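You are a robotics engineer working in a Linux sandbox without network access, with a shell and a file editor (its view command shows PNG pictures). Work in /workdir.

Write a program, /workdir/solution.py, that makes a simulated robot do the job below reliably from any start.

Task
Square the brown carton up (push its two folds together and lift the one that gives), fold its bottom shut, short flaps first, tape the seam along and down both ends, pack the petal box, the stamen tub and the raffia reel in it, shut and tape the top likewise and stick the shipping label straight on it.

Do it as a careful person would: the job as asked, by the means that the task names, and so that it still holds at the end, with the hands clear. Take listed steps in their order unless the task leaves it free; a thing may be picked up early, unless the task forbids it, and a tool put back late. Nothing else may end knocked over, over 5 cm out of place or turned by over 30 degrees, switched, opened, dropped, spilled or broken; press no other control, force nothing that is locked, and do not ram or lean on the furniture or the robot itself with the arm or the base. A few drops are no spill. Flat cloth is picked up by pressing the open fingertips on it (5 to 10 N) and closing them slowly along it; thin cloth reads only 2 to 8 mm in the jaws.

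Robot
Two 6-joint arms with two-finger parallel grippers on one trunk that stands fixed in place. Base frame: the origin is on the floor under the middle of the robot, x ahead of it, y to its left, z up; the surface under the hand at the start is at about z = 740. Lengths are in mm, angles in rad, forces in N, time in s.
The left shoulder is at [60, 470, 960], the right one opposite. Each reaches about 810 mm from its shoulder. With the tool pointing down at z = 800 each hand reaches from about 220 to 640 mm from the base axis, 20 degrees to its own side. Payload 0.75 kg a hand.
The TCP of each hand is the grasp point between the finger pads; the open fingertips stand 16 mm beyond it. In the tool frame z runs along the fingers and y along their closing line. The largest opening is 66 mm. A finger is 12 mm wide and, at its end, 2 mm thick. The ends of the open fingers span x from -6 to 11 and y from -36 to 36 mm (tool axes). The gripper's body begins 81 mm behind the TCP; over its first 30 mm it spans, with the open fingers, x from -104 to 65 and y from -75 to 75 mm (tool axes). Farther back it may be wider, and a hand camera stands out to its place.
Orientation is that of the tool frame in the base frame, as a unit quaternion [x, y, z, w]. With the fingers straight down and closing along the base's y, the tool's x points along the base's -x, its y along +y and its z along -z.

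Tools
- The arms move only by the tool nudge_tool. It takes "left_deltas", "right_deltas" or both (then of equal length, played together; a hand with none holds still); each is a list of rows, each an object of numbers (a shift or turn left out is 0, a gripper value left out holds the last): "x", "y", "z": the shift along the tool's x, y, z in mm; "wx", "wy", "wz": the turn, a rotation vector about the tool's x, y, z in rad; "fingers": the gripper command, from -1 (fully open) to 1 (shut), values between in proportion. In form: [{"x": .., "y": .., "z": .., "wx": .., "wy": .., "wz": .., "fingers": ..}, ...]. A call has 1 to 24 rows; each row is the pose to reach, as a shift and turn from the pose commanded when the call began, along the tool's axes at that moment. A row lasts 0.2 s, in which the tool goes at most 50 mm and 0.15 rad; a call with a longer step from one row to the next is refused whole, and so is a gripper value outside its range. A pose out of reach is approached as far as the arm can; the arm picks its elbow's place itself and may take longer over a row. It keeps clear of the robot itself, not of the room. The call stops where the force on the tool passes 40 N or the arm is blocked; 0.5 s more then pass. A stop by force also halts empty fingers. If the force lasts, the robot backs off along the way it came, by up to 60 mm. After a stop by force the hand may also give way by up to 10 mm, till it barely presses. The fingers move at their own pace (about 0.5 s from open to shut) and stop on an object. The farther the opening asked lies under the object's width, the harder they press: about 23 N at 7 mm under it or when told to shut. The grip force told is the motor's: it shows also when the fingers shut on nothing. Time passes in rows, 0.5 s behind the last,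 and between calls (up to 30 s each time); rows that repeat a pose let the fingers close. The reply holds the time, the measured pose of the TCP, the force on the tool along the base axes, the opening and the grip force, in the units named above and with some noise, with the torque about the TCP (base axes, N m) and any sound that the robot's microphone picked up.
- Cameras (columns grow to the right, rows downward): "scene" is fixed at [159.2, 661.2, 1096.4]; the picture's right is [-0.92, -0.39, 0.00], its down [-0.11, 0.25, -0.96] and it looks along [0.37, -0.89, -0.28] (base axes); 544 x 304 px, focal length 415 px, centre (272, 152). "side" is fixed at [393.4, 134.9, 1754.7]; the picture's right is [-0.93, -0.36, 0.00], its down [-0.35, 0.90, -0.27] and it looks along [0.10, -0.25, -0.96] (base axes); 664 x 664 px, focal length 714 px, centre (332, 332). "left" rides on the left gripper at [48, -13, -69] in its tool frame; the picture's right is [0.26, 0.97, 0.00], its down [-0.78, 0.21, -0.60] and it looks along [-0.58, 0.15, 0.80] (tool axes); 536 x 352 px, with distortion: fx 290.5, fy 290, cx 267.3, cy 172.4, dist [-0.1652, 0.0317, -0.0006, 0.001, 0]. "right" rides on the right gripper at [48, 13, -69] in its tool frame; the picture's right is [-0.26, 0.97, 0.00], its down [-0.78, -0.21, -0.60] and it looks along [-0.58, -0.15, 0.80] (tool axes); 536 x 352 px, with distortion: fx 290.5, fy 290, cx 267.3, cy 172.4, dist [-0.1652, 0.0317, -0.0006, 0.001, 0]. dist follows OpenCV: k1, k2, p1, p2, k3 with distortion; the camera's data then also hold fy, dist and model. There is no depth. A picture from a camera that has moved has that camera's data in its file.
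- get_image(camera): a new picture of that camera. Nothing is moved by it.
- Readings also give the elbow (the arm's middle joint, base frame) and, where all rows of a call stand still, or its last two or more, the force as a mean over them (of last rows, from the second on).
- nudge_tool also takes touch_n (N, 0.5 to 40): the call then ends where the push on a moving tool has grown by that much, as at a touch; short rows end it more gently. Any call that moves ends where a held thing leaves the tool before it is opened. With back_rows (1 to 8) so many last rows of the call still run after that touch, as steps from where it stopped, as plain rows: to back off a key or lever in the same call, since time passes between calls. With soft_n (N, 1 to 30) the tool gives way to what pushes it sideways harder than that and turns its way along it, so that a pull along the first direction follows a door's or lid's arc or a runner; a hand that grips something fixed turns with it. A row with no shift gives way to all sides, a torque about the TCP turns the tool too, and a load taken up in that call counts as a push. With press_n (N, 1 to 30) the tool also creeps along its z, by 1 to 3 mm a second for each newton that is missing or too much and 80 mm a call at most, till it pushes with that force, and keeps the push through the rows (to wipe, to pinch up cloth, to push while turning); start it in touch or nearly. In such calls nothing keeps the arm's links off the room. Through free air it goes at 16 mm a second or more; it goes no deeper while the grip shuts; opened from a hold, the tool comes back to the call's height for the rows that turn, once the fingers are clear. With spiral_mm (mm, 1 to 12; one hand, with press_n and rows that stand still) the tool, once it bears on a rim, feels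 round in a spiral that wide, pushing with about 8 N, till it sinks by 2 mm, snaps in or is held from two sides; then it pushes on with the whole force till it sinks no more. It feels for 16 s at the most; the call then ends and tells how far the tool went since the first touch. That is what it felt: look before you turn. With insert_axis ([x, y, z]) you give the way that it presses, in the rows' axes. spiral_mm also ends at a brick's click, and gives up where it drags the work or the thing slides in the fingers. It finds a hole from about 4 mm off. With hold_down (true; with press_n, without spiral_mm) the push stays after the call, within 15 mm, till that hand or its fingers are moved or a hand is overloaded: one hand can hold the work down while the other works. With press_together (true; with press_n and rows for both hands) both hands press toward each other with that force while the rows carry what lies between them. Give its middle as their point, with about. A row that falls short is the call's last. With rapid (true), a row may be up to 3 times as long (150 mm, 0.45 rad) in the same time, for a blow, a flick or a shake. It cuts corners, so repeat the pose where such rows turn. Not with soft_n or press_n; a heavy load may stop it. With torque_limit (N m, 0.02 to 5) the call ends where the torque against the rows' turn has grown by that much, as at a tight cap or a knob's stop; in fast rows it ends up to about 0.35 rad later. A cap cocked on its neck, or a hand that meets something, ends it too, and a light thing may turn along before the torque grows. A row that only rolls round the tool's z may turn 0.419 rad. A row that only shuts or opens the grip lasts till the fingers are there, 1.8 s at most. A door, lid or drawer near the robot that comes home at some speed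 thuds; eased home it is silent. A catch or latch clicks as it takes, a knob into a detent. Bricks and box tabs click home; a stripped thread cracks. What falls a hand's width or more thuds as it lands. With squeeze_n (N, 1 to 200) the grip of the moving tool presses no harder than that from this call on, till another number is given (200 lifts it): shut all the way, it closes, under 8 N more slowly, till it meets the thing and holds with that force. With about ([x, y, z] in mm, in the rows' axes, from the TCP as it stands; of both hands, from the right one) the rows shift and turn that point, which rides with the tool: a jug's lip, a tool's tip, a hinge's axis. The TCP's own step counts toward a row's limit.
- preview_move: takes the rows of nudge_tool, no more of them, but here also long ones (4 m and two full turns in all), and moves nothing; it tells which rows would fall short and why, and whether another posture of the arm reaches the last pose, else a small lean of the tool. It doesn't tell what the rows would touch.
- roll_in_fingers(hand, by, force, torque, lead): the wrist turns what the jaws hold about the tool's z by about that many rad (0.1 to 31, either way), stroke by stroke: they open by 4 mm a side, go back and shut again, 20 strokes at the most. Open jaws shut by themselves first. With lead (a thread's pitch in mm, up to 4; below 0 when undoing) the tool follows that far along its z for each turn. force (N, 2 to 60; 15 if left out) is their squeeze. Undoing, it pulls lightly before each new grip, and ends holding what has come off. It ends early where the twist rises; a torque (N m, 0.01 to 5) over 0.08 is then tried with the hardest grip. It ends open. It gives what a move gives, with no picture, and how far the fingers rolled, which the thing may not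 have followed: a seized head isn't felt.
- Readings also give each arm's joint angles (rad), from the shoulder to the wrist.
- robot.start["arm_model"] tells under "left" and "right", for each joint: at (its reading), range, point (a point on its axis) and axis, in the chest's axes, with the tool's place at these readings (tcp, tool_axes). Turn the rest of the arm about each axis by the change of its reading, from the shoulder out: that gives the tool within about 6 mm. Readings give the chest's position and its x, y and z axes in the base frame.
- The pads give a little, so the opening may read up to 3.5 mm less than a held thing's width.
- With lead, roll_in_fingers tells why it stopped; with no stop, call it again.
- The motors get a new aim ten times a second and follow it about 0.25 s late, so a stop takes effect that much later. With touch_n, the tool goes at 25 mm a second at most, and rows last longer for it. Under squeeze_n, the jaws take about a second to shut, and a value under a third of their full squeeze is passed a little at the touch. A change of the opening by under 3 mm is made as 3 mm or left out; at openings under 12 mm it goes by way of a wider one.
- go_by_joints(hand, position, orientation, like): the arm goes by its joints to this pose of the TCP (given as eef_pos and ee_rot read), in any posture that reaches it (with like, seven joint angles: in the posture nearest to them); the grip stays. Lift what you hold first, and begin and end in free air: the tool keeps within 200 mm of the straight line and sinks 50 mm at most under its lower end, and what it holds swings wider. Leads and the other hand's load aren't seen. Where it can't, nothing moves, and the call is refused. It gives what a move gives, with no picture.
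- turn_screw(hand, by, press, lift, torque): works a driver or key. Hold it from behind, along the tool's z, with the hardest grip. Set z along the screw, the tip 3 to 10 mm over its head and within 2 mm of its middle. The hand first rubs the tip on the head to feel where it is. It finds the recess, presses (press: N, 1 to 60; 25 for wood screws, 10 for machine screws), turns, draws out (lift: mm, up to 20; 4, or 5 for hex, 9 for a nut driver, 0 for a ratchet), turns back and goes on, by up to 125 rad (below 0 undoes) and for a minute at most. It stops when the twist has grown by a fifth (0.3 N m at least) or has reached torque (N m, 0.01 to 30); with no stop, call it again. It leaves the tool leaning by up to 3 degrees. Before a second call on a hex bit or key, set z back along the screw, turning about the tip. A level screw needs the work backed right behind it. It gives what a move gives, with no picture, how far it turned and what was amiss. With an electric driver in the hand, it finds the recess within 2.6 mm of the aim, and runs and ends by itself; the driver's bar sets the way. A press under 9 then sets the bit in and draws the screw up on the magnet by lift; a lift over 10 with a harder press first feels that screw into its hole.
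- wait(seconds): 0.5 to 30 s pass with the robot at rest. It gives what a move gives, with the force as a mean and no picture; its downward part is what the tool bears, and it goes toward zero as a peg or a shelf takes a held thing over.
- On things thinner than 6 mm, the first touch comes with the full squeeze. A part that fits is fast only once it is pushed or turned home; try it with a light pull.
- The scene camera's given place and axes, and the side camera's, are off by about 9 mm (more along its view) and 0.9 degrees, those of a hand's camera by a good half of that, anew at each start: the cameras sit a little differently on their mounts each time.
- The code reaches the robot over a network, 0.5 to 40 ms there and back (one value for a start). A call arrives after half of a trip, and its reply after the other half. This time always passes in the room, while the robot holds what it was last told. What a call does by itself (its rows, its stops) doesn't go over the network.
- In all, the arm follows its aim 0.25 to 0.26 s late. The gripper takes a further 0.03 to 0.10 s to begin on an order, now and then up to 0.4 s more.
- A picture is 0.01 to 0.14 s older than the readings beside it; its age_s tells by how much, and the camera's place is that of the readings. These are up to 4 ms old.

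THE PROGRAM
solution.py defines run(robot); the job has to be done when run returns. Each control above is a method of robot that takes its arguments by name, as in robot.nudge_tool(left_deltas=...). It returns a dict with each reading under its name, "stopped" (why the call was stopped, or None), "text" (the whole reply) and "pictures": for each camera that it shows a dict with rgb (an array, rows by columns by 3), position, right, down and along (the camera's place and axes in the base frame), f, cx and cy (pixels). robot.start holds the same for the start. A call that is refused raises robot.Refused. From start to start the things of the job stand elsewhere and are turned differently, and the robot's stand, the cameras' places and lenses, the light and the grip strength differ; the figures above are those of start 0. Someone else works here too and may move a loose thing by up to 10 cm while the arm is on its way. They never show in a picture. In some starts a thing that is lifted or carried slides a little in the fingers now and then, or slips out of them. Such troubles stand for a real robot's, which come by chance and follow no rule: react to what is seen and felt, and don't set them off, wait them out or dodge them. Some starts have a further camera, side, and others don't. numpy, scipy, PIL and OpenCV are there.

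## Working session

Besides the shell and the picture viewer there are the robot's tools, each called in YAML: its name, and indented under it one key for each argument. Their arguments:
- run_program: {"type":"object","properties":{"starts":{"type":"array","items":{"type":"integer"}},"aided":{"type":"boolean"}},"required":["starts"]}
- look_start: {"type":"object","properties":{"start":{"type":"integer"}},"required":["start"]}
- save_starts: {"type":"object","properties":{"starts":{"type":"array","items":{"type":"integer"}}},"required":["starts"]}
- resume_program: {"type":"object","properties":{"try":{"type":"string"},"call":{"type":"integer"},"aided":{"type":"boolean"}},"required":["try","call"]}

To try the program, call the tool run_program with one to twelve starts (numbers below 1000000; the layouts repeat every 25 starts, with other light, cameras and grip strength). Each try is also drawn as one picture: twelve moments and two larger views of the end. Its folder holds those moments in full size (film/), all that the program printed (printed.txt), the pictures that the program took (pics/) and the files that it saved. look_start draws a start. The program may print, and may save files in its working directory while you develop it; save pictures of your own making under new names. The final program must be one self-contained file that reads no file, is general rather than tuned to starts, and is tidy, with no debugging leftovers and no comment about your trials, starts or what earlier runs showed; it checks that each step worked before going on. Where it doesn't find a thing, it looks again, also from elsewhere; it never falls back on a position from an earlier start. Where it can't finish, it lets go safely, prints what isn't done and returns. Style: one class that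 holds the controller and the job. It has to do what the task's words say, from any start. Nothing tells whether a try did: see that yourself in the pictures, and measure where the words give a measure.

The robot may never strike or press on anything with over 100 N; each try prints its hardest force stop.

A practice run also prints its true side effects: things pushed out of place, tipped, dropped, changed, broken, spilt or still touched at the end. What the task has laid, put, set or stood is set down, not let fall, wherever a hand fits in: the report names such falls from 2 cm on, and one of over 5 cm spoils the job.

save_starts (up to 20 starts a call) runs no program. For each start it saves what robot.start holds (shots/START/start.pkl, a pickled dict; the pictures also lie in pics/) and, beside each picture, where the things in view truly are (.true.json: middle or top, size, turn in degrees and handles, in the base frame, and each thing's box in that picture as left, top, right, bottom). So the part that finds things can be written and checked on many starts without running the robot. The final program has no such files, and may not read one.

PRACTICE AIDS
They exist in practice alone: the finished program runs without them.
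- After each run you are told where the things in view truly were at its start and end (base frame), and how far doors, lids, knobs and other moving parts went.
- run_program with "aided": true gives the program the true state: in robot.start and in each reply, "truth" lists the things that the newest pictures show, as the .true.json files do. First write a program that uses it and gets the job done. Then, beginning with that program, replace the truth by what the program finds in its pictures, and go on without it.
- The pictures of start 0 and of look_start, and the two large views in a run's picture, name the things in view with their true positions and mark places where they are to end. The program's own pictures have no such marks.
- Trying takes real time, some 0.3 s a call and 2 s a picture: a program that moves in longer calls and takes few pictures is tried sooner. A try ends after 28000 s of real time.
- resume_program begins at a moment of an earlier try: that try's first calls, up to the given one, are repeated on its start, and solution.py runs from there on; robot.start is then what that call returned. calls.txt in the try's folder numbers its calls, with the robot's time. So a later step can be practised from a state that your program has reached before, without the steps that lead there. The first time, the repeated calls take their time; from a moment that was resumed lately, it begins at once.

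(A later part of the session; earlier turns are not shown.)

run_program:
  starts: [100,101,103,105,107,112,117,123]
  aided: true

```text
start 100: the program ran to its end; ended at 291 s after 292 calls; force stops 0; side effects: carton back bottom is still touched; picture: runs/122_start100/film.png
truly, at the start (base frame, mm): brown carton middle [514.0, -193.0, 742.0], turned -102.0 degrees; petal box middle [454.0, 122.0, 760.0], turned -87.0 degrees; brown carton inside top [471.0, -183.0, 828.0], turned -102.0 degrees; stamen tub middle [498.0, 229.0, 769.0], turned -86.0 degrees; raffia reel middle [535.0, 112.0, 765.0], turned -92.0 degrees; shipping label middle [615.0, 104.0, 815.0], turned -88.0 degrees; brown carton front bottom flap middle [422.0, -173.0, 742.0], turned to 0.0 degrees (shut 90.0, open 0.0); brown carton left bottom flap middle [434.0, -140.0, 749.0], turned to 0.0 degrees (shut 90.0, open 0.0); brown carton back bottom flap middle [387.0, -339.0, 752.0], turned to 0.0 degrees (shut 90.0, open 0.0); brown carton left wall middle [522.0, -159.0, 749.0], turned to 2.0 degrees (shut 90.0, open 0.0); brown carton back wall middle [478.0, -359.0, 752.0], turned to 178.0 degrees (shut 90.0, open 0.0); brown carton left top flap middle [610.0, -178.0, 749.0], turned to 0.0 degrees (shut 90.0, open 0.0); brown carton front top flap middle [606.0, -213.0, 742.0], turned to 0.0 degrees (shut 90.0, open 0.0); brown carton back top flap middle [570.0, -379.0, 752.0], turned to 0.0 degrees (shut 90.0, open 0.0)
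truly, at the end (base frame, mm): brown carton middle [485.0, -70.0, 877.0], turned 162.0 degrees; petal box middle [433.0, 131.0, 760.0], turned 30.0 degrees; brown carton inside top [459.0, -151.0, 925.0], turned 162.0 degrees; stamen tub middle [498.0, 229.0, 769.0], turned -86.0 degrees; raffia reel middle [578.0, 204.0, 765.0], turned -142.0 degrees; shipping label middle [615.0, 104.0, 815.0], turned -88.0 degrees; brown carton back bottom flap middle [423.0, -233.0, 977.0], turned to -5.1 degrees (shut 90.0, open 0.0); brown carton back wall middle [423.0, -232.0, 883.0], turned to 93.0 degrees (shut 90.0, open 0.0); brown carton right bottom flap middle [339.0, -110.0, 970.0], turned to -0.1 degrees (shut 90.0, open 0.0); brown carton left bottom flap middle [539.0, -174.0, 953.0], turned to 52.2 degrees (shut 90.0, open 0.0); brown carton front bottom flap middle [486.0, -66.0, 971.0], turned to -0.6 degrees (shut 90.0, open 0.0); brown carton right wall middle [338.0, -113.0, 880.0], turned to 87.0 degrees (shut 90.0, open 0.0); brown carton left wall middle [570.0, -189.0, 880.0], turned to 87.0 degrees (shut 90.0, open 0.0); brown carton back top flap middle [422.0, -236.0, 789.0], turned to -0.9 degrees (shut 90.0, open 0.0); brown carton right top flap middle [337.0, -116.0, 790.0], turned to -0.0 degrees (shut 90.0, open 0.0); brown carton left top flap middle [569.0, -191.0, 790.0], turned to 0.0 degrees (shut 90.0, open 0.0)
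truly, parts that move: brown carton front bottom flap turns from 90 (shut) to 0 (open) degrees: 0 at the start, -0.6 to 0.1 on the way, -0.6 at the end; brown carton left bottom flap turns from 90 (shut) to 0 (open) degrees: 0 at the start, 0 to 100.9 on the way, 52.2 at the end; brown carton back bottom flap turns from 90 (shut) to 0 (open) degrees: 0 at the start, -8.1 to 3.2 on the way, -5.1 at the end; brown carton left wall turns from 90 (shut) to 0 (open) degrees: 2 at the start, 2 to 135 on the way, 87 at the end; brown carton back wall turns from 90 (shut) to 0 (open) degrees: 178 at the start, 45 to 178 on the way, 93 at the end; brown carton left top flap turns from 90 (shut) to 0 (open) degrees: 0 at the start, 0 to 0 on the way, 0 at the end; brown carton front top flap turns from 90 (shut) to 0 (open) degrees: 0 at the start, 0 to 2.7 on the way, 2.3 at the end; brown carton back top flap turns from 90 (shut) to 0 (open) degrees: 0 at the start, -1.3 to 0.1 on the way, -0.9 at the end

start 101: the program ran to its end; ended at 1324 s after 1195 calls; force stops 0; side effects: order petals broken; picture: runs/122_start101/film.png
truly, at the start (base frame, mm): brown carton middle [392.0, -128.0, 742.0], turned -73.0 degrees; petal box middle [318.0, 168.0, 760.0], turned 165.0 degrees; brown carton inside top [349.0, -141.0, 828.0], turned -73.0 degrees; stamen tub middle [459.0, 186.0, 769.0], turned -103.0 degrees; raffia reel middle [439.0, 83.0, 765.0], turned -80.0 degrees; shipping label middle [582.0, 106.0, 815.0], turned -65.0 degrees; brown carton front bottom flap middle [302.0, -155.0, 742.0], turned to 0.0 degrees (shut 90.0, open 0.0); brown carton left wall middle [381.0, -94.0, 749.0], turned to 2.0 degrees (shut 90.0, open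 0.0); brown carton left bottom flap middle [295.0, -121.0, 749.0], turned to 0.0 degrees (shut 90.0, open 0.0); brown carton back wall middle [442.0, -290.0, 752.0], turned to 178.0 degrees (shut 90.0, open 0.0); brown carton back bottom flap middle [352.0, -318.0, 752.0], turned to 0.0 degrees (shut 90.0, open 0.0); brown carton front top flap middle [481.0, -100.0, 742.0], turned to 0.0 degrees (shut 90.0, open 0.0); brown carton left top flap middle [467.0, -68.0, 749.0], turned to 0.0 degrees (shut 90.0, open 0.0); brown carton back top flap middle [531.0, -263.0, 752.0], turned to 0.0 degrees (shut 90.0, open 0.0); label feeder middle [605.0, 117.0, 777.0], turned -65.0 degrees
truly, at the end (base frame, mm): brown carton middle [447.0, -55.0, 792.0], turned -20.0 degrees; shipping label middle [413.0, -92.0, 845.0], turned -112.0 degrees
truly, parts that move: brown carton front bottom flap turns from 90 (shut) to 0 (open) degrees: 0 at the start, -4.2 to 90.3 on the way, 90 at the end; brown carton left wall turns from 90 (shut) to 0 (open) degrees: 2 at the start, 2 to 135 on the way, 89.1 at the end; brown carton left bottom flap turns from 90 (shut) to 0 (open) degrees: 0 at the start, 0 to 100.7 on the way, 89.7 at the end; brown carton back wall turns from 90 (shut) to 0 (open) degrees: 178 at the start, 45 to 178 on the way, 90.9 at the end; brown carton back bottom flap turns from 90 (shut) to 0 (open) degrees: 0 at the start, -14.6 to 90.3 on the way, 90 at the end; brown carton front top flap turns from 90 (shut) to 0 (open) degrees: 0 at the start, -4.7 to 90.3 on the way, 90.3 at the end; brown carton left top flap turns from 90 (shut) to 0 (open) degrees: 0 at the start, 0 to 100.8 on the way, 90 at the end; brown carton back top flap turns from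 90 (shut) to 0 (open) degrees: 0 at the start, -4 to 90.3 on the way, 90.1 at the end

start 103: the program ran to its end; ended at 1456 s after 1300 calls; force stops 0; side effects: none; picture: runs/122_start103/film.png
truly, at the start (base frame, mm): brown carton middle [535.0, -165.0, 742.0], turned -90.0 degrees; petal box middle [419.0, 85.0, 760.0], turned -38.0 degrees; brown carton inside top [490.0, -165.0, 828.0], turned -90.0 degrees; stamen tub middle [525.0, 165.0, 769.0], turned -90.0 degrees; raffia reel middle [525.0, 65.0, 765.0], turned -90.0 degrees; shipping label middle [649.0, 105.0, 815.0], turned -90.0 degrees; brown carton left bottom flap middle [445.0, -130.0, 749.0], turned to 0.0 degrees (shut 90.0, open 0.0); brown carton front bottom flap middle [441.0, -165.0, 742.0], turned to 0.0 degrees (shut 90.0, open 0.0); brown carton back bottom flap middle [441.0, -335.0, 752.0], turned to 0.0 degrees (shut 90.0, open 0.0); brown carton left wall middle [535.0, -130.0, 749.0], turned to 2.0 degrees (shut 90.0, open 0.0); brown carton back wall middle [535.0, -335.0, 752.0], turned to 178.0 degrees (shut 90.0, open 0.0); brown carton left top flap middle [625.0, -130.0, 749.0], turned to 0.0 degrees (shut 90.0, open 0.0); brown carton front top flap middle [629.0, -165.0, 742.0], turned to 0.0 degrees (shut 90.0, open 0.0)
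truly, at the end (base frame, mm): brown carton middle [488.0, -50.0, 792.0], turned -19.0 degrees; shipping label middle [457.0, -85.0, 845.0], turned -109.0 degrees; red tape gun middle [556.0, -575.0, 769.0], turned 1.0 degrees
truly, parts that move: brown carton left bottom flap turns from 90 (shut) to 0 (open) degrees: 0 at the start, 0 to 104.5 on the way, 89.7 at the end; brown carton front bottom flap turns from 90 (shut) to 0 (open) degrees: 0 at the start, -3.7 to 90.3 on the way, 90 at the end; brown carton back bottom flap turns from 90 (shut) to 0 (open) degrees: 0 at the start, -8.3 to 90.3 on the way, 90 at the end; brown carton left wall turns from 90 (shut) to 0 (open) degrees: 2 at the start, 2 to 135 on the way, 90.2 at the end; brown carton back wall turns from 90 (shut) to 0 (open) degrees: 178 at the start, 45 to 178 on the way, 89.8 at the end; brown carton left top flap turns from 90 (shut) to 0 (open) degrees: 0 at the start, 0 to 100.6 on the way, 90 at the end; brown carton front top flap turns from 90 (shut) to 0 (open) degrees: 0 at the start, -3.5 to 90.3 on the way, 90.3 at the end; brown carton back top flap turns from 90 (shut) to 0 (open) degrees: 0 at the start, -3.6 to 90.3 on the way, 90.1 at the end

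start 105: the program ran to its end; ended at 195 s after 196 calls; force stops 0; side effects: none; picture: runs/122_start105/film.png
truly, at the start (base frame, mm): brown carton middle [434.0, -282.0, 742.0], turned -63.0 degrees; petal box middle [373.0, 84.0, 760.0], turned -75.0 degrees; brown carton inside top [395.0, -302.0, 828.0], turned -63.0 degrees; stamen tub middle [506.0, 104.0, 769.0], turned -87.0 degrees; raffia reel middle [495.0, 5.0, 765.0], turned -96.0 degrees; shipping label middle [590.0, 54.0, 815.0], turned -89.0 degrees; brown carton left bottom flap middle [338.0, -291.0, 749.0], turned to 0.0 degrees (shut 90.0, open 0.0); brown carton front bottom flap middle [351.0, -324.0, 742.0], turned to 0.0 degrees (shut 90.0, open 0.0); brown carton left wall middle [419.0, -250.0, 749.0], turned to 2.0 degrees (shut 90.0, open 0.0); brown carton back bottom flap middle [427.0, -476.0, 752.0], turned to 0.0 degrees (shut 90.0, open 0.0); brown carton left top flap middle [499.0, -210.0, 749.0], turned to 0.0 degrees (shut 90.0, open 0.0); brown carton back wall middle [511.0, -434.0, 752.0], turned to 178.0 degrees (shut 90.0, open 0.0); brown carton front top flap middle [518.0, -240.0, 742.0], turned to 0.0 degrees (shut 90.0, open 0.0); label feeder middle [616.0, 55.0, 777.0], turned -89.0 degrees; brown carton back top flap middle [595.0, -391.0, 752.0], turned to 0.0 degrees (shut 90.0, open 0.0); red tape gun middle [516.0, -620.0, 769.0], turned -14.0 degrees
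truly, at the end (base frame, mm): brown carton middle [434.0, -282.0, 742.0], turned -63.0 degrees; petal box middle [376.0, 84.0, 760.0], turned 0.0 degrees; brown carton inside top [395.0, -302.0, 828.0], turned -63.0 degrees; stamen tub middle [509.0, 102.0, 769.0], turned -88.0 degrees; raffia reel middle [550.0, 340.0, 764.0], turned 67.0 degrees; shipping label middle [590.0, 54.0, 815.0], turned -89.0 degrees; label feeder middle [616.0, 55.0, 777.0], turned -89.0 degrees; brown carton back bottom flap middle [427.0, -476.0, 752.0], turned to 0.0 degrees (shut 90.0, open 0.0); brown carton left top flap middle [499.0, -210.0, 749.0], turned to 0.0 degrees (shut 90.0, open 0.0); brown carton left wall middle [419.0, -250.0, 749.0], turned to 2.0 degrees (shut 90.0, open 0.0); red tape gun middle [516.0, -620.0, 769.0], turned -14.0 degrees; brown carton front top flap middle [518.0, -240.0, 742.0], turned to 0.0 degrees (shut 90.0, open 0.0); brown carton back wall middle [511.0, -434.0, 752.0], turned to 178.0 degrees (shut 90.0, open 0.0); brown carton front bottom flap middle [351.0, -324.0, 742.0], turned to 0.0 degrees (shut 90.0, open 0.0); brown carton left bottom flap middle [338.0, -291.0, 749.0], turned to 0.0 degrees (shut 90.0, open 0.0)
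truly, parts that move: brown carton left bottom flap turns from 90 (shut) to 0 (open) degrees: 0 at the start, 0 to 0 on the way, 0 at the end; brown carton front bottom flap turns from 90 (shut) to 0 (open) degrees: 0 at the start, 0 to 0 on the way, 0 at the end; brown carton left wall turns from 90 (shut) to 0 (open) degrees: 2 at the start, 2 to 2 on the way, 2 at the end; brown carton back bottom flap turns from 90 (shut) to 0 (open) degrees: 0 at the start, 0 to 0 on the way, 0 at the end; brown carton left top flap turns from 90 (shut) to 0 (open) degrees: 0 at the start, 0 to 0 on the way, 0 at the end; brown carton back wall turns from 90 (shut) to 0 (open) degrees: 178 at the start, 178 to 178 on the way, 178 at the end; brown carton front top flap turns from 90 (shut) to 0 (open) degrees: 0 at the start, 0 to 0 on the way, 0 at the end; brown carton back top flap turns from 90 (shut) to 0 (open) degrees: 0 at the start, 0 to 0 on the way, 0 at the end

start 107: the program ran to its end; ended at 1433 s after 1286 calls; force stops 0; side effects: none; picture: runs/122_start107/film.png
truly, at the start (base frame, mm): brown carton middle [458.0, -187.0, 742.0], turned -89.0 degrees; petal box middle [320.0, 163.0, 760.0], turned -93.0 degrees; brown carton inside top [413.0, -187.0, 828.0], turned -89.0 degrees; stamen tub middle [453.0, 169.0, 769.0], turned -104.0 degrees; raffia reel middle [391.0, 57.0, 765.0], turned -75.0 degrees; shipping label middle [567.0, 79.0, 815.0], turned -70.0 degrees; label feeder middle [592.0, 88.0, 777.0], turned -70.0 degrees; brown carton left bottom flap middle [368.0, -153.0, 749.0], turned to 0.0 degrees (shut 90.0, open 0.0); brown carton left wall middle [458.0, -152.0, 749.0], turned to 2.0 degrees (shut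 90.0, open 0.0); brown carton front bottom flap middle [364.0, -188.0, 742.0], turned to 0.0 degrees (shut 90.0, open 0.0); brown carton left top flap middle [548.0, -151.0, 749.0], turned to 0.0 degrees (shut 90.0, open 0.0); brown carton back bottom flap middle [366.0, -358.0, 752.0], turned to 0.0 degrees (shut 90.0, open 0.0); brown carton front top flap middle [552.0, -186.0, 742.0], turned to 0.0 degrees (shut 90.0, open 0.0); brown carton back wall middle [460.0, -357.0, 752.0], turned to 178.0 degrees (shut 90.0, open 0.0)
truly, at the end (base frame, mm): brown carton middle [451.0, -60.0, 792.0], turned -20.0 degrees; shipping label middle [420.0, -97.0, 845.0], turned -112.0 degrees; red tape gun middle [467.0, -550.0, 769.0], turned -7.0 degrees
truly, parts that move: brown carton left bottom flap turns from 90 (shut) to 0 (open) degrees: 0 at the start, 0 to 101.1 on the way, 89.7 at the end; brown carton left wall turns from 90 (shut) to 0 (open) degrees: 2 at the start, 2 to 135 on the way, 89.4 at the end; brown carton front bottom flap turns from 90 (shut) to 0 (open) degrees: 0 at the start, -4 to 90.3 on the way, 90 at the end; brown carton left top flap turns from 90 (shut) to 0 (open) degrees: 0 at the start, 0 to 96 on the way, 90 at the end; brown carton back bottom flap turns from 90 (shut) to 0 (open) degrees: 0 at the start, -8.1 to 90.3 on the way, 90 at the end; brown carton front top flap turns from 90 (shut) to 0 (open) degrees: 0 at the start, -3.8 to 90.3 on the way, 90.3 at the end; brown carton back wall turns from 90 (shut) to 0 (open) degrees: 178 at the start, 45 to 178 on the way, 90.6 at the end; brown carton back top flap turns from 90 (shut) to 0 (open) degrees: 0 at the start, -3.9 to 90.3 on the way, 90.1 at the end

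start 112: the program ran to its end; ended at 176 s after 176 calls; force stops 0; side effects: none; picture: runs/122_start112/film.png
truly, at the start (base frame, mm): brown carton middle [476.0, -81.0, 742.0], turned -79.0 degrees; petal box middle [322.0, 149.0, 760.0], turned 53.0 degrees; brown carton inside top [433.0, -90.0, 828.0], turned -79.0 degrees; stamen tub middle [442.0, 265.0, 769.0], turned -89.0 degrees; raffia reel middle [455.0, 192.0, 765.0], turned -85.0 degrees; shipping label middle [553.0, 159.0, 815.0], turned -100.0 degrees; brown carton left bottom flap middle [381.0, -64.0, 749.0], turned to 0.0 degrees (shut 90.0, open 0.0); brown carton front bottom flap middle [384.0, -100.0, 742.0], turned to 0.0 degrees (shut 90.0, open 0.0); brown carton left wall middle [469.0, -47.0, 749.0], turned to 2.0 degrees (shut 90.0, open 0.0); brown carton back bottom flap middle [418.0, -266.0, 752.0], turned to 0.0 degrees (shut 90.0, open 0.0); brown carton back wall middle [510.0, -248.0, 752.0], turned to 178.0 degrees (shut 90.0, open 0.0); brown carton left top flap middle [557.0, -29.0, 749.0], turned to 0.0 degrees (shut 90.0, open 0.0); label feeder middle [578.0, 155.0, 777.0], turned -100.0 degrees; brown carton front top flap middle [568.0, -63.0, 742.0], turned to 0.0 degrees (shut 90.0, open 0.0); brown carton back top flap middle [602.0, -229.0, 752.0], turned to 0.0 degrees (shut 90.0, open 0.0)
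truly, at the end (base frame, mm): brown carton middle [471.0, -30.0, 791.0], turned -79.0 degrees; petal box middle [322.0, 149.0, 760.0], turned 53.0 degrees; brown carton inside top [427.0, -54.0, 874.0], turned -79.0 degrees; stamen tub middle [442.0, 265.0, 769.0], turned -89.0 degrees; raffia reel middle [369.0, 248.0, 765.0], turned -26.0 degrees; shipping label middle [553.0, 159.0, 815.0], turned -100.0 degrees; brown carton left bottom flap middle [376.0, -14.0, 800.0], turned to 0.0 degrees (shut 90.0, open 0.0); brown carton left wall middle [465.0, 3.0, 804.0], turned to 2.0 degrees (shut 90.0, open 0.0); brown carton front bottom flap middle [379.0, -48.0, 787.0], turned to 0.1 degrees (shut 90.0, open 0.0); brown carton left top flap middle [553.0, 20.0, 809.0], turned to -1.0 degrees (shut 90.0, open 0.0); brown carton front top flap middle [563.0, -12.0, 796.0], turned to 1.4 degrees (shut 90.0, open 0.0); label feeder middle [578.0, 155.0, 777.0], turned -100.0 degrees; brown carton back bottom flap middle [412.0, -213.0, 767.0], turned to -0.8 degrees (shut 90.0, open 0.0); brown carton back wall middle [504.0, -196.0, 771.0], turned to 178.0 degrees (shut 90.0, open 0.0)
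truly, parts that move: brown carton left bottom flap turns from 90 (shut) to 0 (open) degrees: 0 at the start, 0 to 0 on the way, 0 at the end; brown carton front bottom flap turns from 90 (shut) to 0 (open) degrees: 0 at the start, 0 to 0.1 on the way, 0.1 at the end; brown carton left wall turns from 90 (shut) to 0 (open) degrees: 2 at the start, 2 to 2.5 on the way, 2 at the end; brown carton back bottom flap turns from 90 (shut) to 0 (open) degrees: 0 at the start, -0.8 to 0 on the way, -0.8 at the end; brown carton back wall turns from 90 (shut) to 0 (open) degrees: 178 at the start, 177.5 to 178 on the way, 178 at the end; brown carton left top flap turns from 90 (shut) to 0 (open) degrees: 0 at the start, -1 to 0 on the way, -1 at the end; brown carton front top flap turns from 90 (shut) to 0 (open) degrees: 0 at the start, 0 to 1.4 on the way, 1.4 at the end; brown carton back top flap turns from 90 (shut) to 0 (open) degrees: 0 at the start, 0 to 0 on the way, 0 at the end

start 117: the program ran to its end; ended at 199 s after 192 calls; force stops 0; side effects: none; picture: runs/122_start117/film.png
truly, at the start (base frame, mm): brown carton middle [507.0, -146.0, 742.0], turned -96.0 degrees; petal box middle [370.0, 206.0, 760.0], turned 87.0 degrees; brown carton inside top [462.0, -141.0, 828.0], turned -96.0 degrees; stamen tub middle [475.0, 244.0, 769.0], turned -120.0 degrees; raffia reel middle [468.0, 142.0, 765.0], turned -73.0 degrees; shipping label middle [573.0, 155.0, 815.0], turned -77.0 degrees; brown carton left bottom flap middle [421.0, -102.0, 749.0], turned to 0.0 degrees (shut 90.0, open 0.0); brown carton front bottom flap middle [413.0, -137.0, 742.0], turned to 0.0 degrees (shut 90.0, open 0.0); brown carton back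 bottom flap middle [397.0, -306.0, 752.0], turned to 0.0 degrees (shut 90.0, open 0.0); brown carton left wall middle [510.0, -111.0, 749.0], turned to 2.0 degrees (shut 90.0, open 0.0); brown carton back wall middle [490.0, -315.0, 752.0], turned to 178.0 degrees (shut 90.0, open 0.0); brown carton left top flap middle [600.0, -120.0, 749.0], turned to 0.0 degrees (shut 90.0, open 0.0); brown carton front top flap middle [600.0, -155.0, 742.0], turned to 0.0 degrees (shut 90.0, open 0.0); label feeder middle [598.0, 161.0, 777.0], turned -77.0 degrees; brown carton back top flap middle [584.0, -324.0, 752.0], turned to 0.0 degrees (shut 90.0, open 0.0)
truly, at the end (base frame, mm): brown carton middle [445.0, -198.0, 876.0], turned -118.0 degrees; petal box middle [370.0, 206.0, 760.0], turned 87.0 degrees; brown carton inside top [521.0, -238.0, 921.0], turned -118.0 degrees; stamen tub middle [475.0, 244.0, 769.0], turned -120.0 degrees; raffia reel middle [465.0, 153.0, 765.0], turned -63.0 degrees; shipping label middle [573.0, 155.0, 815.0], turned -77.0 degrees; brown carton right bottom flap middle [443.0, -372.0, 966.0], turned to -0.1 degrees (shut 90.0, open 0.0); brown carton front bottom flap middle [445.0, -198.0, 970.0], turned to 0.1 degrees (shut 90.0, open 0.0); brown carton back bottom flap middle [557.0, -331.0, 970.0], turned to -1.3 degrees (shut 90.0, open 0.0); brown carton right wall middle [443.0, -372.0, 876.0], turned to 67.2 degrees (shut 90.0, open 0.0); brown carton left bottom flap middle [558.0, -157.0, 966.0], turned to 0.0 degrees (shut 90.0, open 0.0); brown carton left wall middle [558.0, -157.0, 876.0], turned to 67.2 degrees (shut 90.0, open 0.0); brown carton back wall middle [556.0, -330.0, 876.0], turned to 112.8 degrees (shut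 90.0, open 0.0); brown carton right top flap middle [443.0, -371.0, 787.0], turned to -0.0 degrees (shut 90.0, open 0.0); brown carton front top flap middle [445.0, -198.0, 783.0], turned to 1.0 degrees (shut 90.0, open 0.0); brown carton left top flap middle [558.0, -157.0, 787.0], turned to 0.0 degrees (shut 90.0, open 0.0)
truly, parts that move: brown carton left bottom flap turns from 90 (shut) to 0 (open) degrees: 0 at the start, 0 to 0 on the way, 0 at the end; brown carton front bottom flap turns from 90 (shut) to 0 (open) degrees: 0 at the start, 0 to 0.1 on the way, 0.1 at the end; brown carton back bottom flap turns from 90 (shut) to 0 (open) degrees: 0 at the start, -2.9 to 0 on the way, -1.3 at the end; brown carton left wall turns from 90 (shut) to 0 (open) degrees: 2 at the start, 2 to 135 on the way, 67.2 at the end; brown carton back wall turns from 90 (shut) to 0 (open) degrees: 178 at the start, 45 to 178 on the way, 112.8 at the end; brown carton left top flap turns from 90 (shut) to 0 (open) degrees: 0 at the start, 0 to 0 on the way, 0 at the end; brown carton front top flap turns from 90 (shut) to 0 (open) degrees: 0 at the start, 0 to 1.1 on the way, 1 at the end; brown carton back top flap turns from 90 (shut) to 0 (open) degrees: 0 at the start, 0 to 1.5 on the way, 1.5 at the end

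start 123: the program ran to its end; ended at 1306 s after 1163 calls; force stops 0; side effects: none; picture: runs/122_start123/film.png
truly, at the start (base frame, mm): brown carton middle [531.0, -194.0, 742.0], turned -94.0 degrees; petal box middle [375.0, 174.0, 760.0], turned -63.0 degrees; brown carton inside top [487.0, -190.0, 828.0], turned -94.0 degrees; stamen tub middle [474.0, 159.0, 769.0], turned -74.0 degrees; raffia reel middle [475.0, 39.0, 765.0], turned -101.0 degrees; shipping label middle [585.0, 87.0, 815.0], turned -60.0 degrees; brown carton left bottom flap middle [444.0, -152.0, 749.0], turned to 0.0 degrees (shut 90.0, open 0.0); brown carton front bottom flap middle [437.0, -187.0, 742.0], turned to 0.0 degrees (shut 90.0, open 0.0); brown carton left wall middle [534.0, -159.0, 749.0], turned to 2.0 degrees (shut 90.0, open 0.0); brown carton back bottom flap middle [425.0, -356.0, 752.0], turned to 0.0 degrees (shut 90.0, open 0.0); label feeder middle [607.0, 100.0, 777.0], turned -60.0 degrees; brown carton right bottom flap middle [426.0, -392.0, 745.0], turned to -0.0 degrees (shut 90.0, open 0.0); brown carton back wall middle [519.0, -363.0, 752.0], turned to 178.0 degrees (shut 90.0, open 0.0); brown carton left top flap middle [623.0, -165.0, 749.0], turned to 0.0 degrees (shut 90.0, open 0.0); brown carton front top flap middle [625.0, -200.0, 742.0], turned to 0.0 degrees (shut 90.0, open 0.0)
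truly, at the end (base frame, mm): brown carton middle [444.0, -56.0, 792.0], turned -20.0 degrees; shipping label middle [414.0, -90.0, 845.0], turned -111.0 degrees
truly, parts that move: brown carton left bottom flap turns from 90 (shut) to 0 (open) degrees: 0 at the start, 0 to 101.5 on the way, 89.7 at the end; brown carton front bottom flap turns from 90 (shut) to 0 (open) degrees: 0 at the start, -3.3 to 90.3 on the way, 90 at the end; brown carton left wall turns from 90 (shut) to 0 (open) degrees: 2 at the start, 2 to 135 on the way, 89.3 at the end; brown carton back bottom flap turns from 90 (shut) to 0 (open) degrees: 0 at the start, -8.2 to 90.3 on the way, 90 at the end; brown carton right bottom flap turns from 90 (shut) to 0 (open) degrees: -0 at the start, -0 to 107.6 on the way, 89.7 at the end; brown carton back wall turns from 90 (shut) to 0 (open) degrees: 178 at the start, 45 to 178 on the way, 90.7 at the end; brown carton left top flap turns from 90 (shut) to 0 (open) degrees: 0 at the start, 0 to 98.8 on the way, 90 at the end; brown carton front top flap turns from 90 (shut) to 0 (open) degrees: 0 at the start, -3.7 to 90.3 on the way, 90.3 at the end
```

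```bash
cd /workdir; for r in $(ls -d runs/122_*); do echo "--- $r $(stat -c %y $r/state1.pkl | cut -c12-19) $(stat -c %y $r/out.txt | cut -c12-19)"; grep 'MISHAP\|TRACE\|^   [a-z_]*:\|stopped\|thud\|taped\|wall \| label ' $r/out.txt | grep -v '^==\|spot' | cut -c1-150 | tr '\n' ';' ; echo; grep '^==' $r/out.txt | tail -1 | cut -c1-120; done
```

```text
--- runs/122_start100 22:17:04 22:26:03
  TEXT 291 ['stopped (left hand): the arm was blocked; the commanded pose is now the measured one'];TRACE RuntimeError('an arm was stopped on its way') ;   crease: self.press_short_flap('left', end, 102, lambda angle: (across, R)) ;   press_short_flap: self.hover(hand, p, R, self.rim + 170) ;   hover: self.travel(hand, *self.within_reach(hand, vec(*p[:2], height), R)) ;   check_stop: raise RuntimeError('an arm was stopped on its way');
== 6 fold_shut [291] t=291 w 87 B -1 -5 52 -0 T ? -1 0 -0 (485,-70,877 162 88) | reel 578,204,765 -142 | tub 498,229,769
--- runs/122_start101 22:17:42 23:03:46
 taped 0 2 109; wall 3 41; taped 0 2 120; wall 2 57; wall 3 49; taped 0 2 98; wall 3 41; taped 0 2 109; wall 3 41; label grip (-15, -90); label [-3.8  3.  -2.1];
== 13 label [1194] t=1324 w 89 B 90 90 90 ? T 90 90 90 90 (447,-55,792 -20 90) | reel 332,-147,773 76 | tub 359,-74,776 
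--- runs/122_start103 22:17:04 23:07:37
 taped 0 2 98; wall 3 57; taped 0 2 109; wall 3 41;MISHAP the carton is not to be found ['pack_next', 'find_box']; taped 0 2 98; wall 3 57; taped 0 2 109; wall 3 49; label grip (0, 90); label [ 2.1  8.4 -0.3];
== 13 label [1299] t=1456 w 90 B 90 90 90 ? T 90 90 90 90 (488,-50,792 -19 90) | reel 380,-135,773 -164 | tub 407,-77,77
--- runs/122_start105 22:17:40 22:22:44
MISHAP an arm was stopped on its way ['clear_goods', 'shift', 'move', 'move', 'check_stop'];TRACE RuntimeError('the raffia reel is not to be found') ;   whole: try: step() ;   persist: look() ;   find_goods: self.find('left', name) ;   find: raise RuntimeError(f'the {name} is not to be found');
== 2 clear_goods [195] t=195 w 2 B 0 0 0 ? T 0 ? 0 ? (434,-282,742 -63 0) | reel 550,340,764 67 tilt 90 | tub 509,102,76
--- runs/122_start107 22:17:05 23:07:00
 taped 0 2 98; wall 3 41; taped 0 2 98; wall 2 65; wall 3 41; taped 0 2 98; wall 3 49; taped 0 2 98; wall 3 49; label grip (-30, -90); label [-2.1  1.4 -1.7];
== 13 label [1285] t=1433 w 89 B 90 ? 90 ? T 90 90 90 90 (451,-60,792 -20 90) | reel 338,-143,773 173 | tub 367,-87,776 
--- runs/122_start112 22:17:04 22:21:52
MISHAP a place is out of the right arm's reach ['square', 'drag_carton', 'travel', 'travel'];MISHAP a place is out of the right arm's reach ['square', 'drag_carton', 'travel', 'travel'];TRACE RuntimeError("a place is out of the right arm's reach") ;   whole: try: step() ;   persist: return step() ;   square: self.drag_carton(place) ;   drag_carton: self.travel('right', *at(start, 120)[:2]);
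== 3 square [175] t=175 w 2 B 0 -1 0 ? T 1 ? -1 ? (471,-30,791 -79 10) | reel 369,248,765 -26 | tub 442,265,769 -89 | bo
--- runs/122_start117 22:17:45 22:23:32
  TEXT 156 ['stopped in row 4 (right hand): the held thing left the tool; the commanded pose is now the measured one'];MISHAP an arm was stopped on its way ['stand_up', 'take_tube', 'move', 'move', 'check_stop'];MISHAP a place is out of the right arm's reach ['stand_up', 'take_tube', 'easiest'];TRACE RuntimeError("a place is out of the right arm's reach") ;   persist: return step() ;   stand_up: self.move(right=self.take_tube(), step=18, turn=5) ;   take_tube: way, posture = self.easiest('right', self.ways_up()) ;   easiest: raise RuntimeError(f'a place is out of the {hand} arm\'s reach');
== 4 stand_up [191] t=198 w 67 B 0 -1 0 -0 T 1 ? 0 -0 (445,-198,876 -118 90) | reel 465,153,765 -63 | tub 475,244,769 -1
--- runs/122_start123 22:17:42 23:02:38
 taped 0 2 109; wall 3 49; taped 0 2 98; wall 3 41; taped 0 2 98; wall 3 49; taped 0 2 98; wall 3 41; label grip (-30, -90); label [-0.6  3.7 -1.7];
== 13 label [1162] t=1305 w 89 B 90 ? 90 ? T 90 90 90 90 (444,-56,792 -20 90) | reel 349,-147,773 79 | tub 377,-88,776 2
```

```bash
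cd /workdir; wc -l dev/job/*.py; ls runs | tail -20
```

```text
  275 dev/job/a_geom.py
  507 dev/job/b_core.py
  212 dev/job/c_goods.py
  132 dev/job/c_square.py
  108 dev/job/d_stand.py
  195 dev/job/e_close.py
  210 dev/job/f_tape.py
   37 dev/job/g_flip.py
   61 dev/job/h_pack.py
   84 dev/job/i_label.py
   27 dev/job/j_job.py
 1848 total
115_start1
116_start1
117_start2
117_start3
117_start4
118_start6
118_start7
118_start8
119_start8
120_start8
121_start6
121_start7
122_start100
122_start101
122_start103
122_start105
122_start107
122_start112
122_start117
122_start123
```

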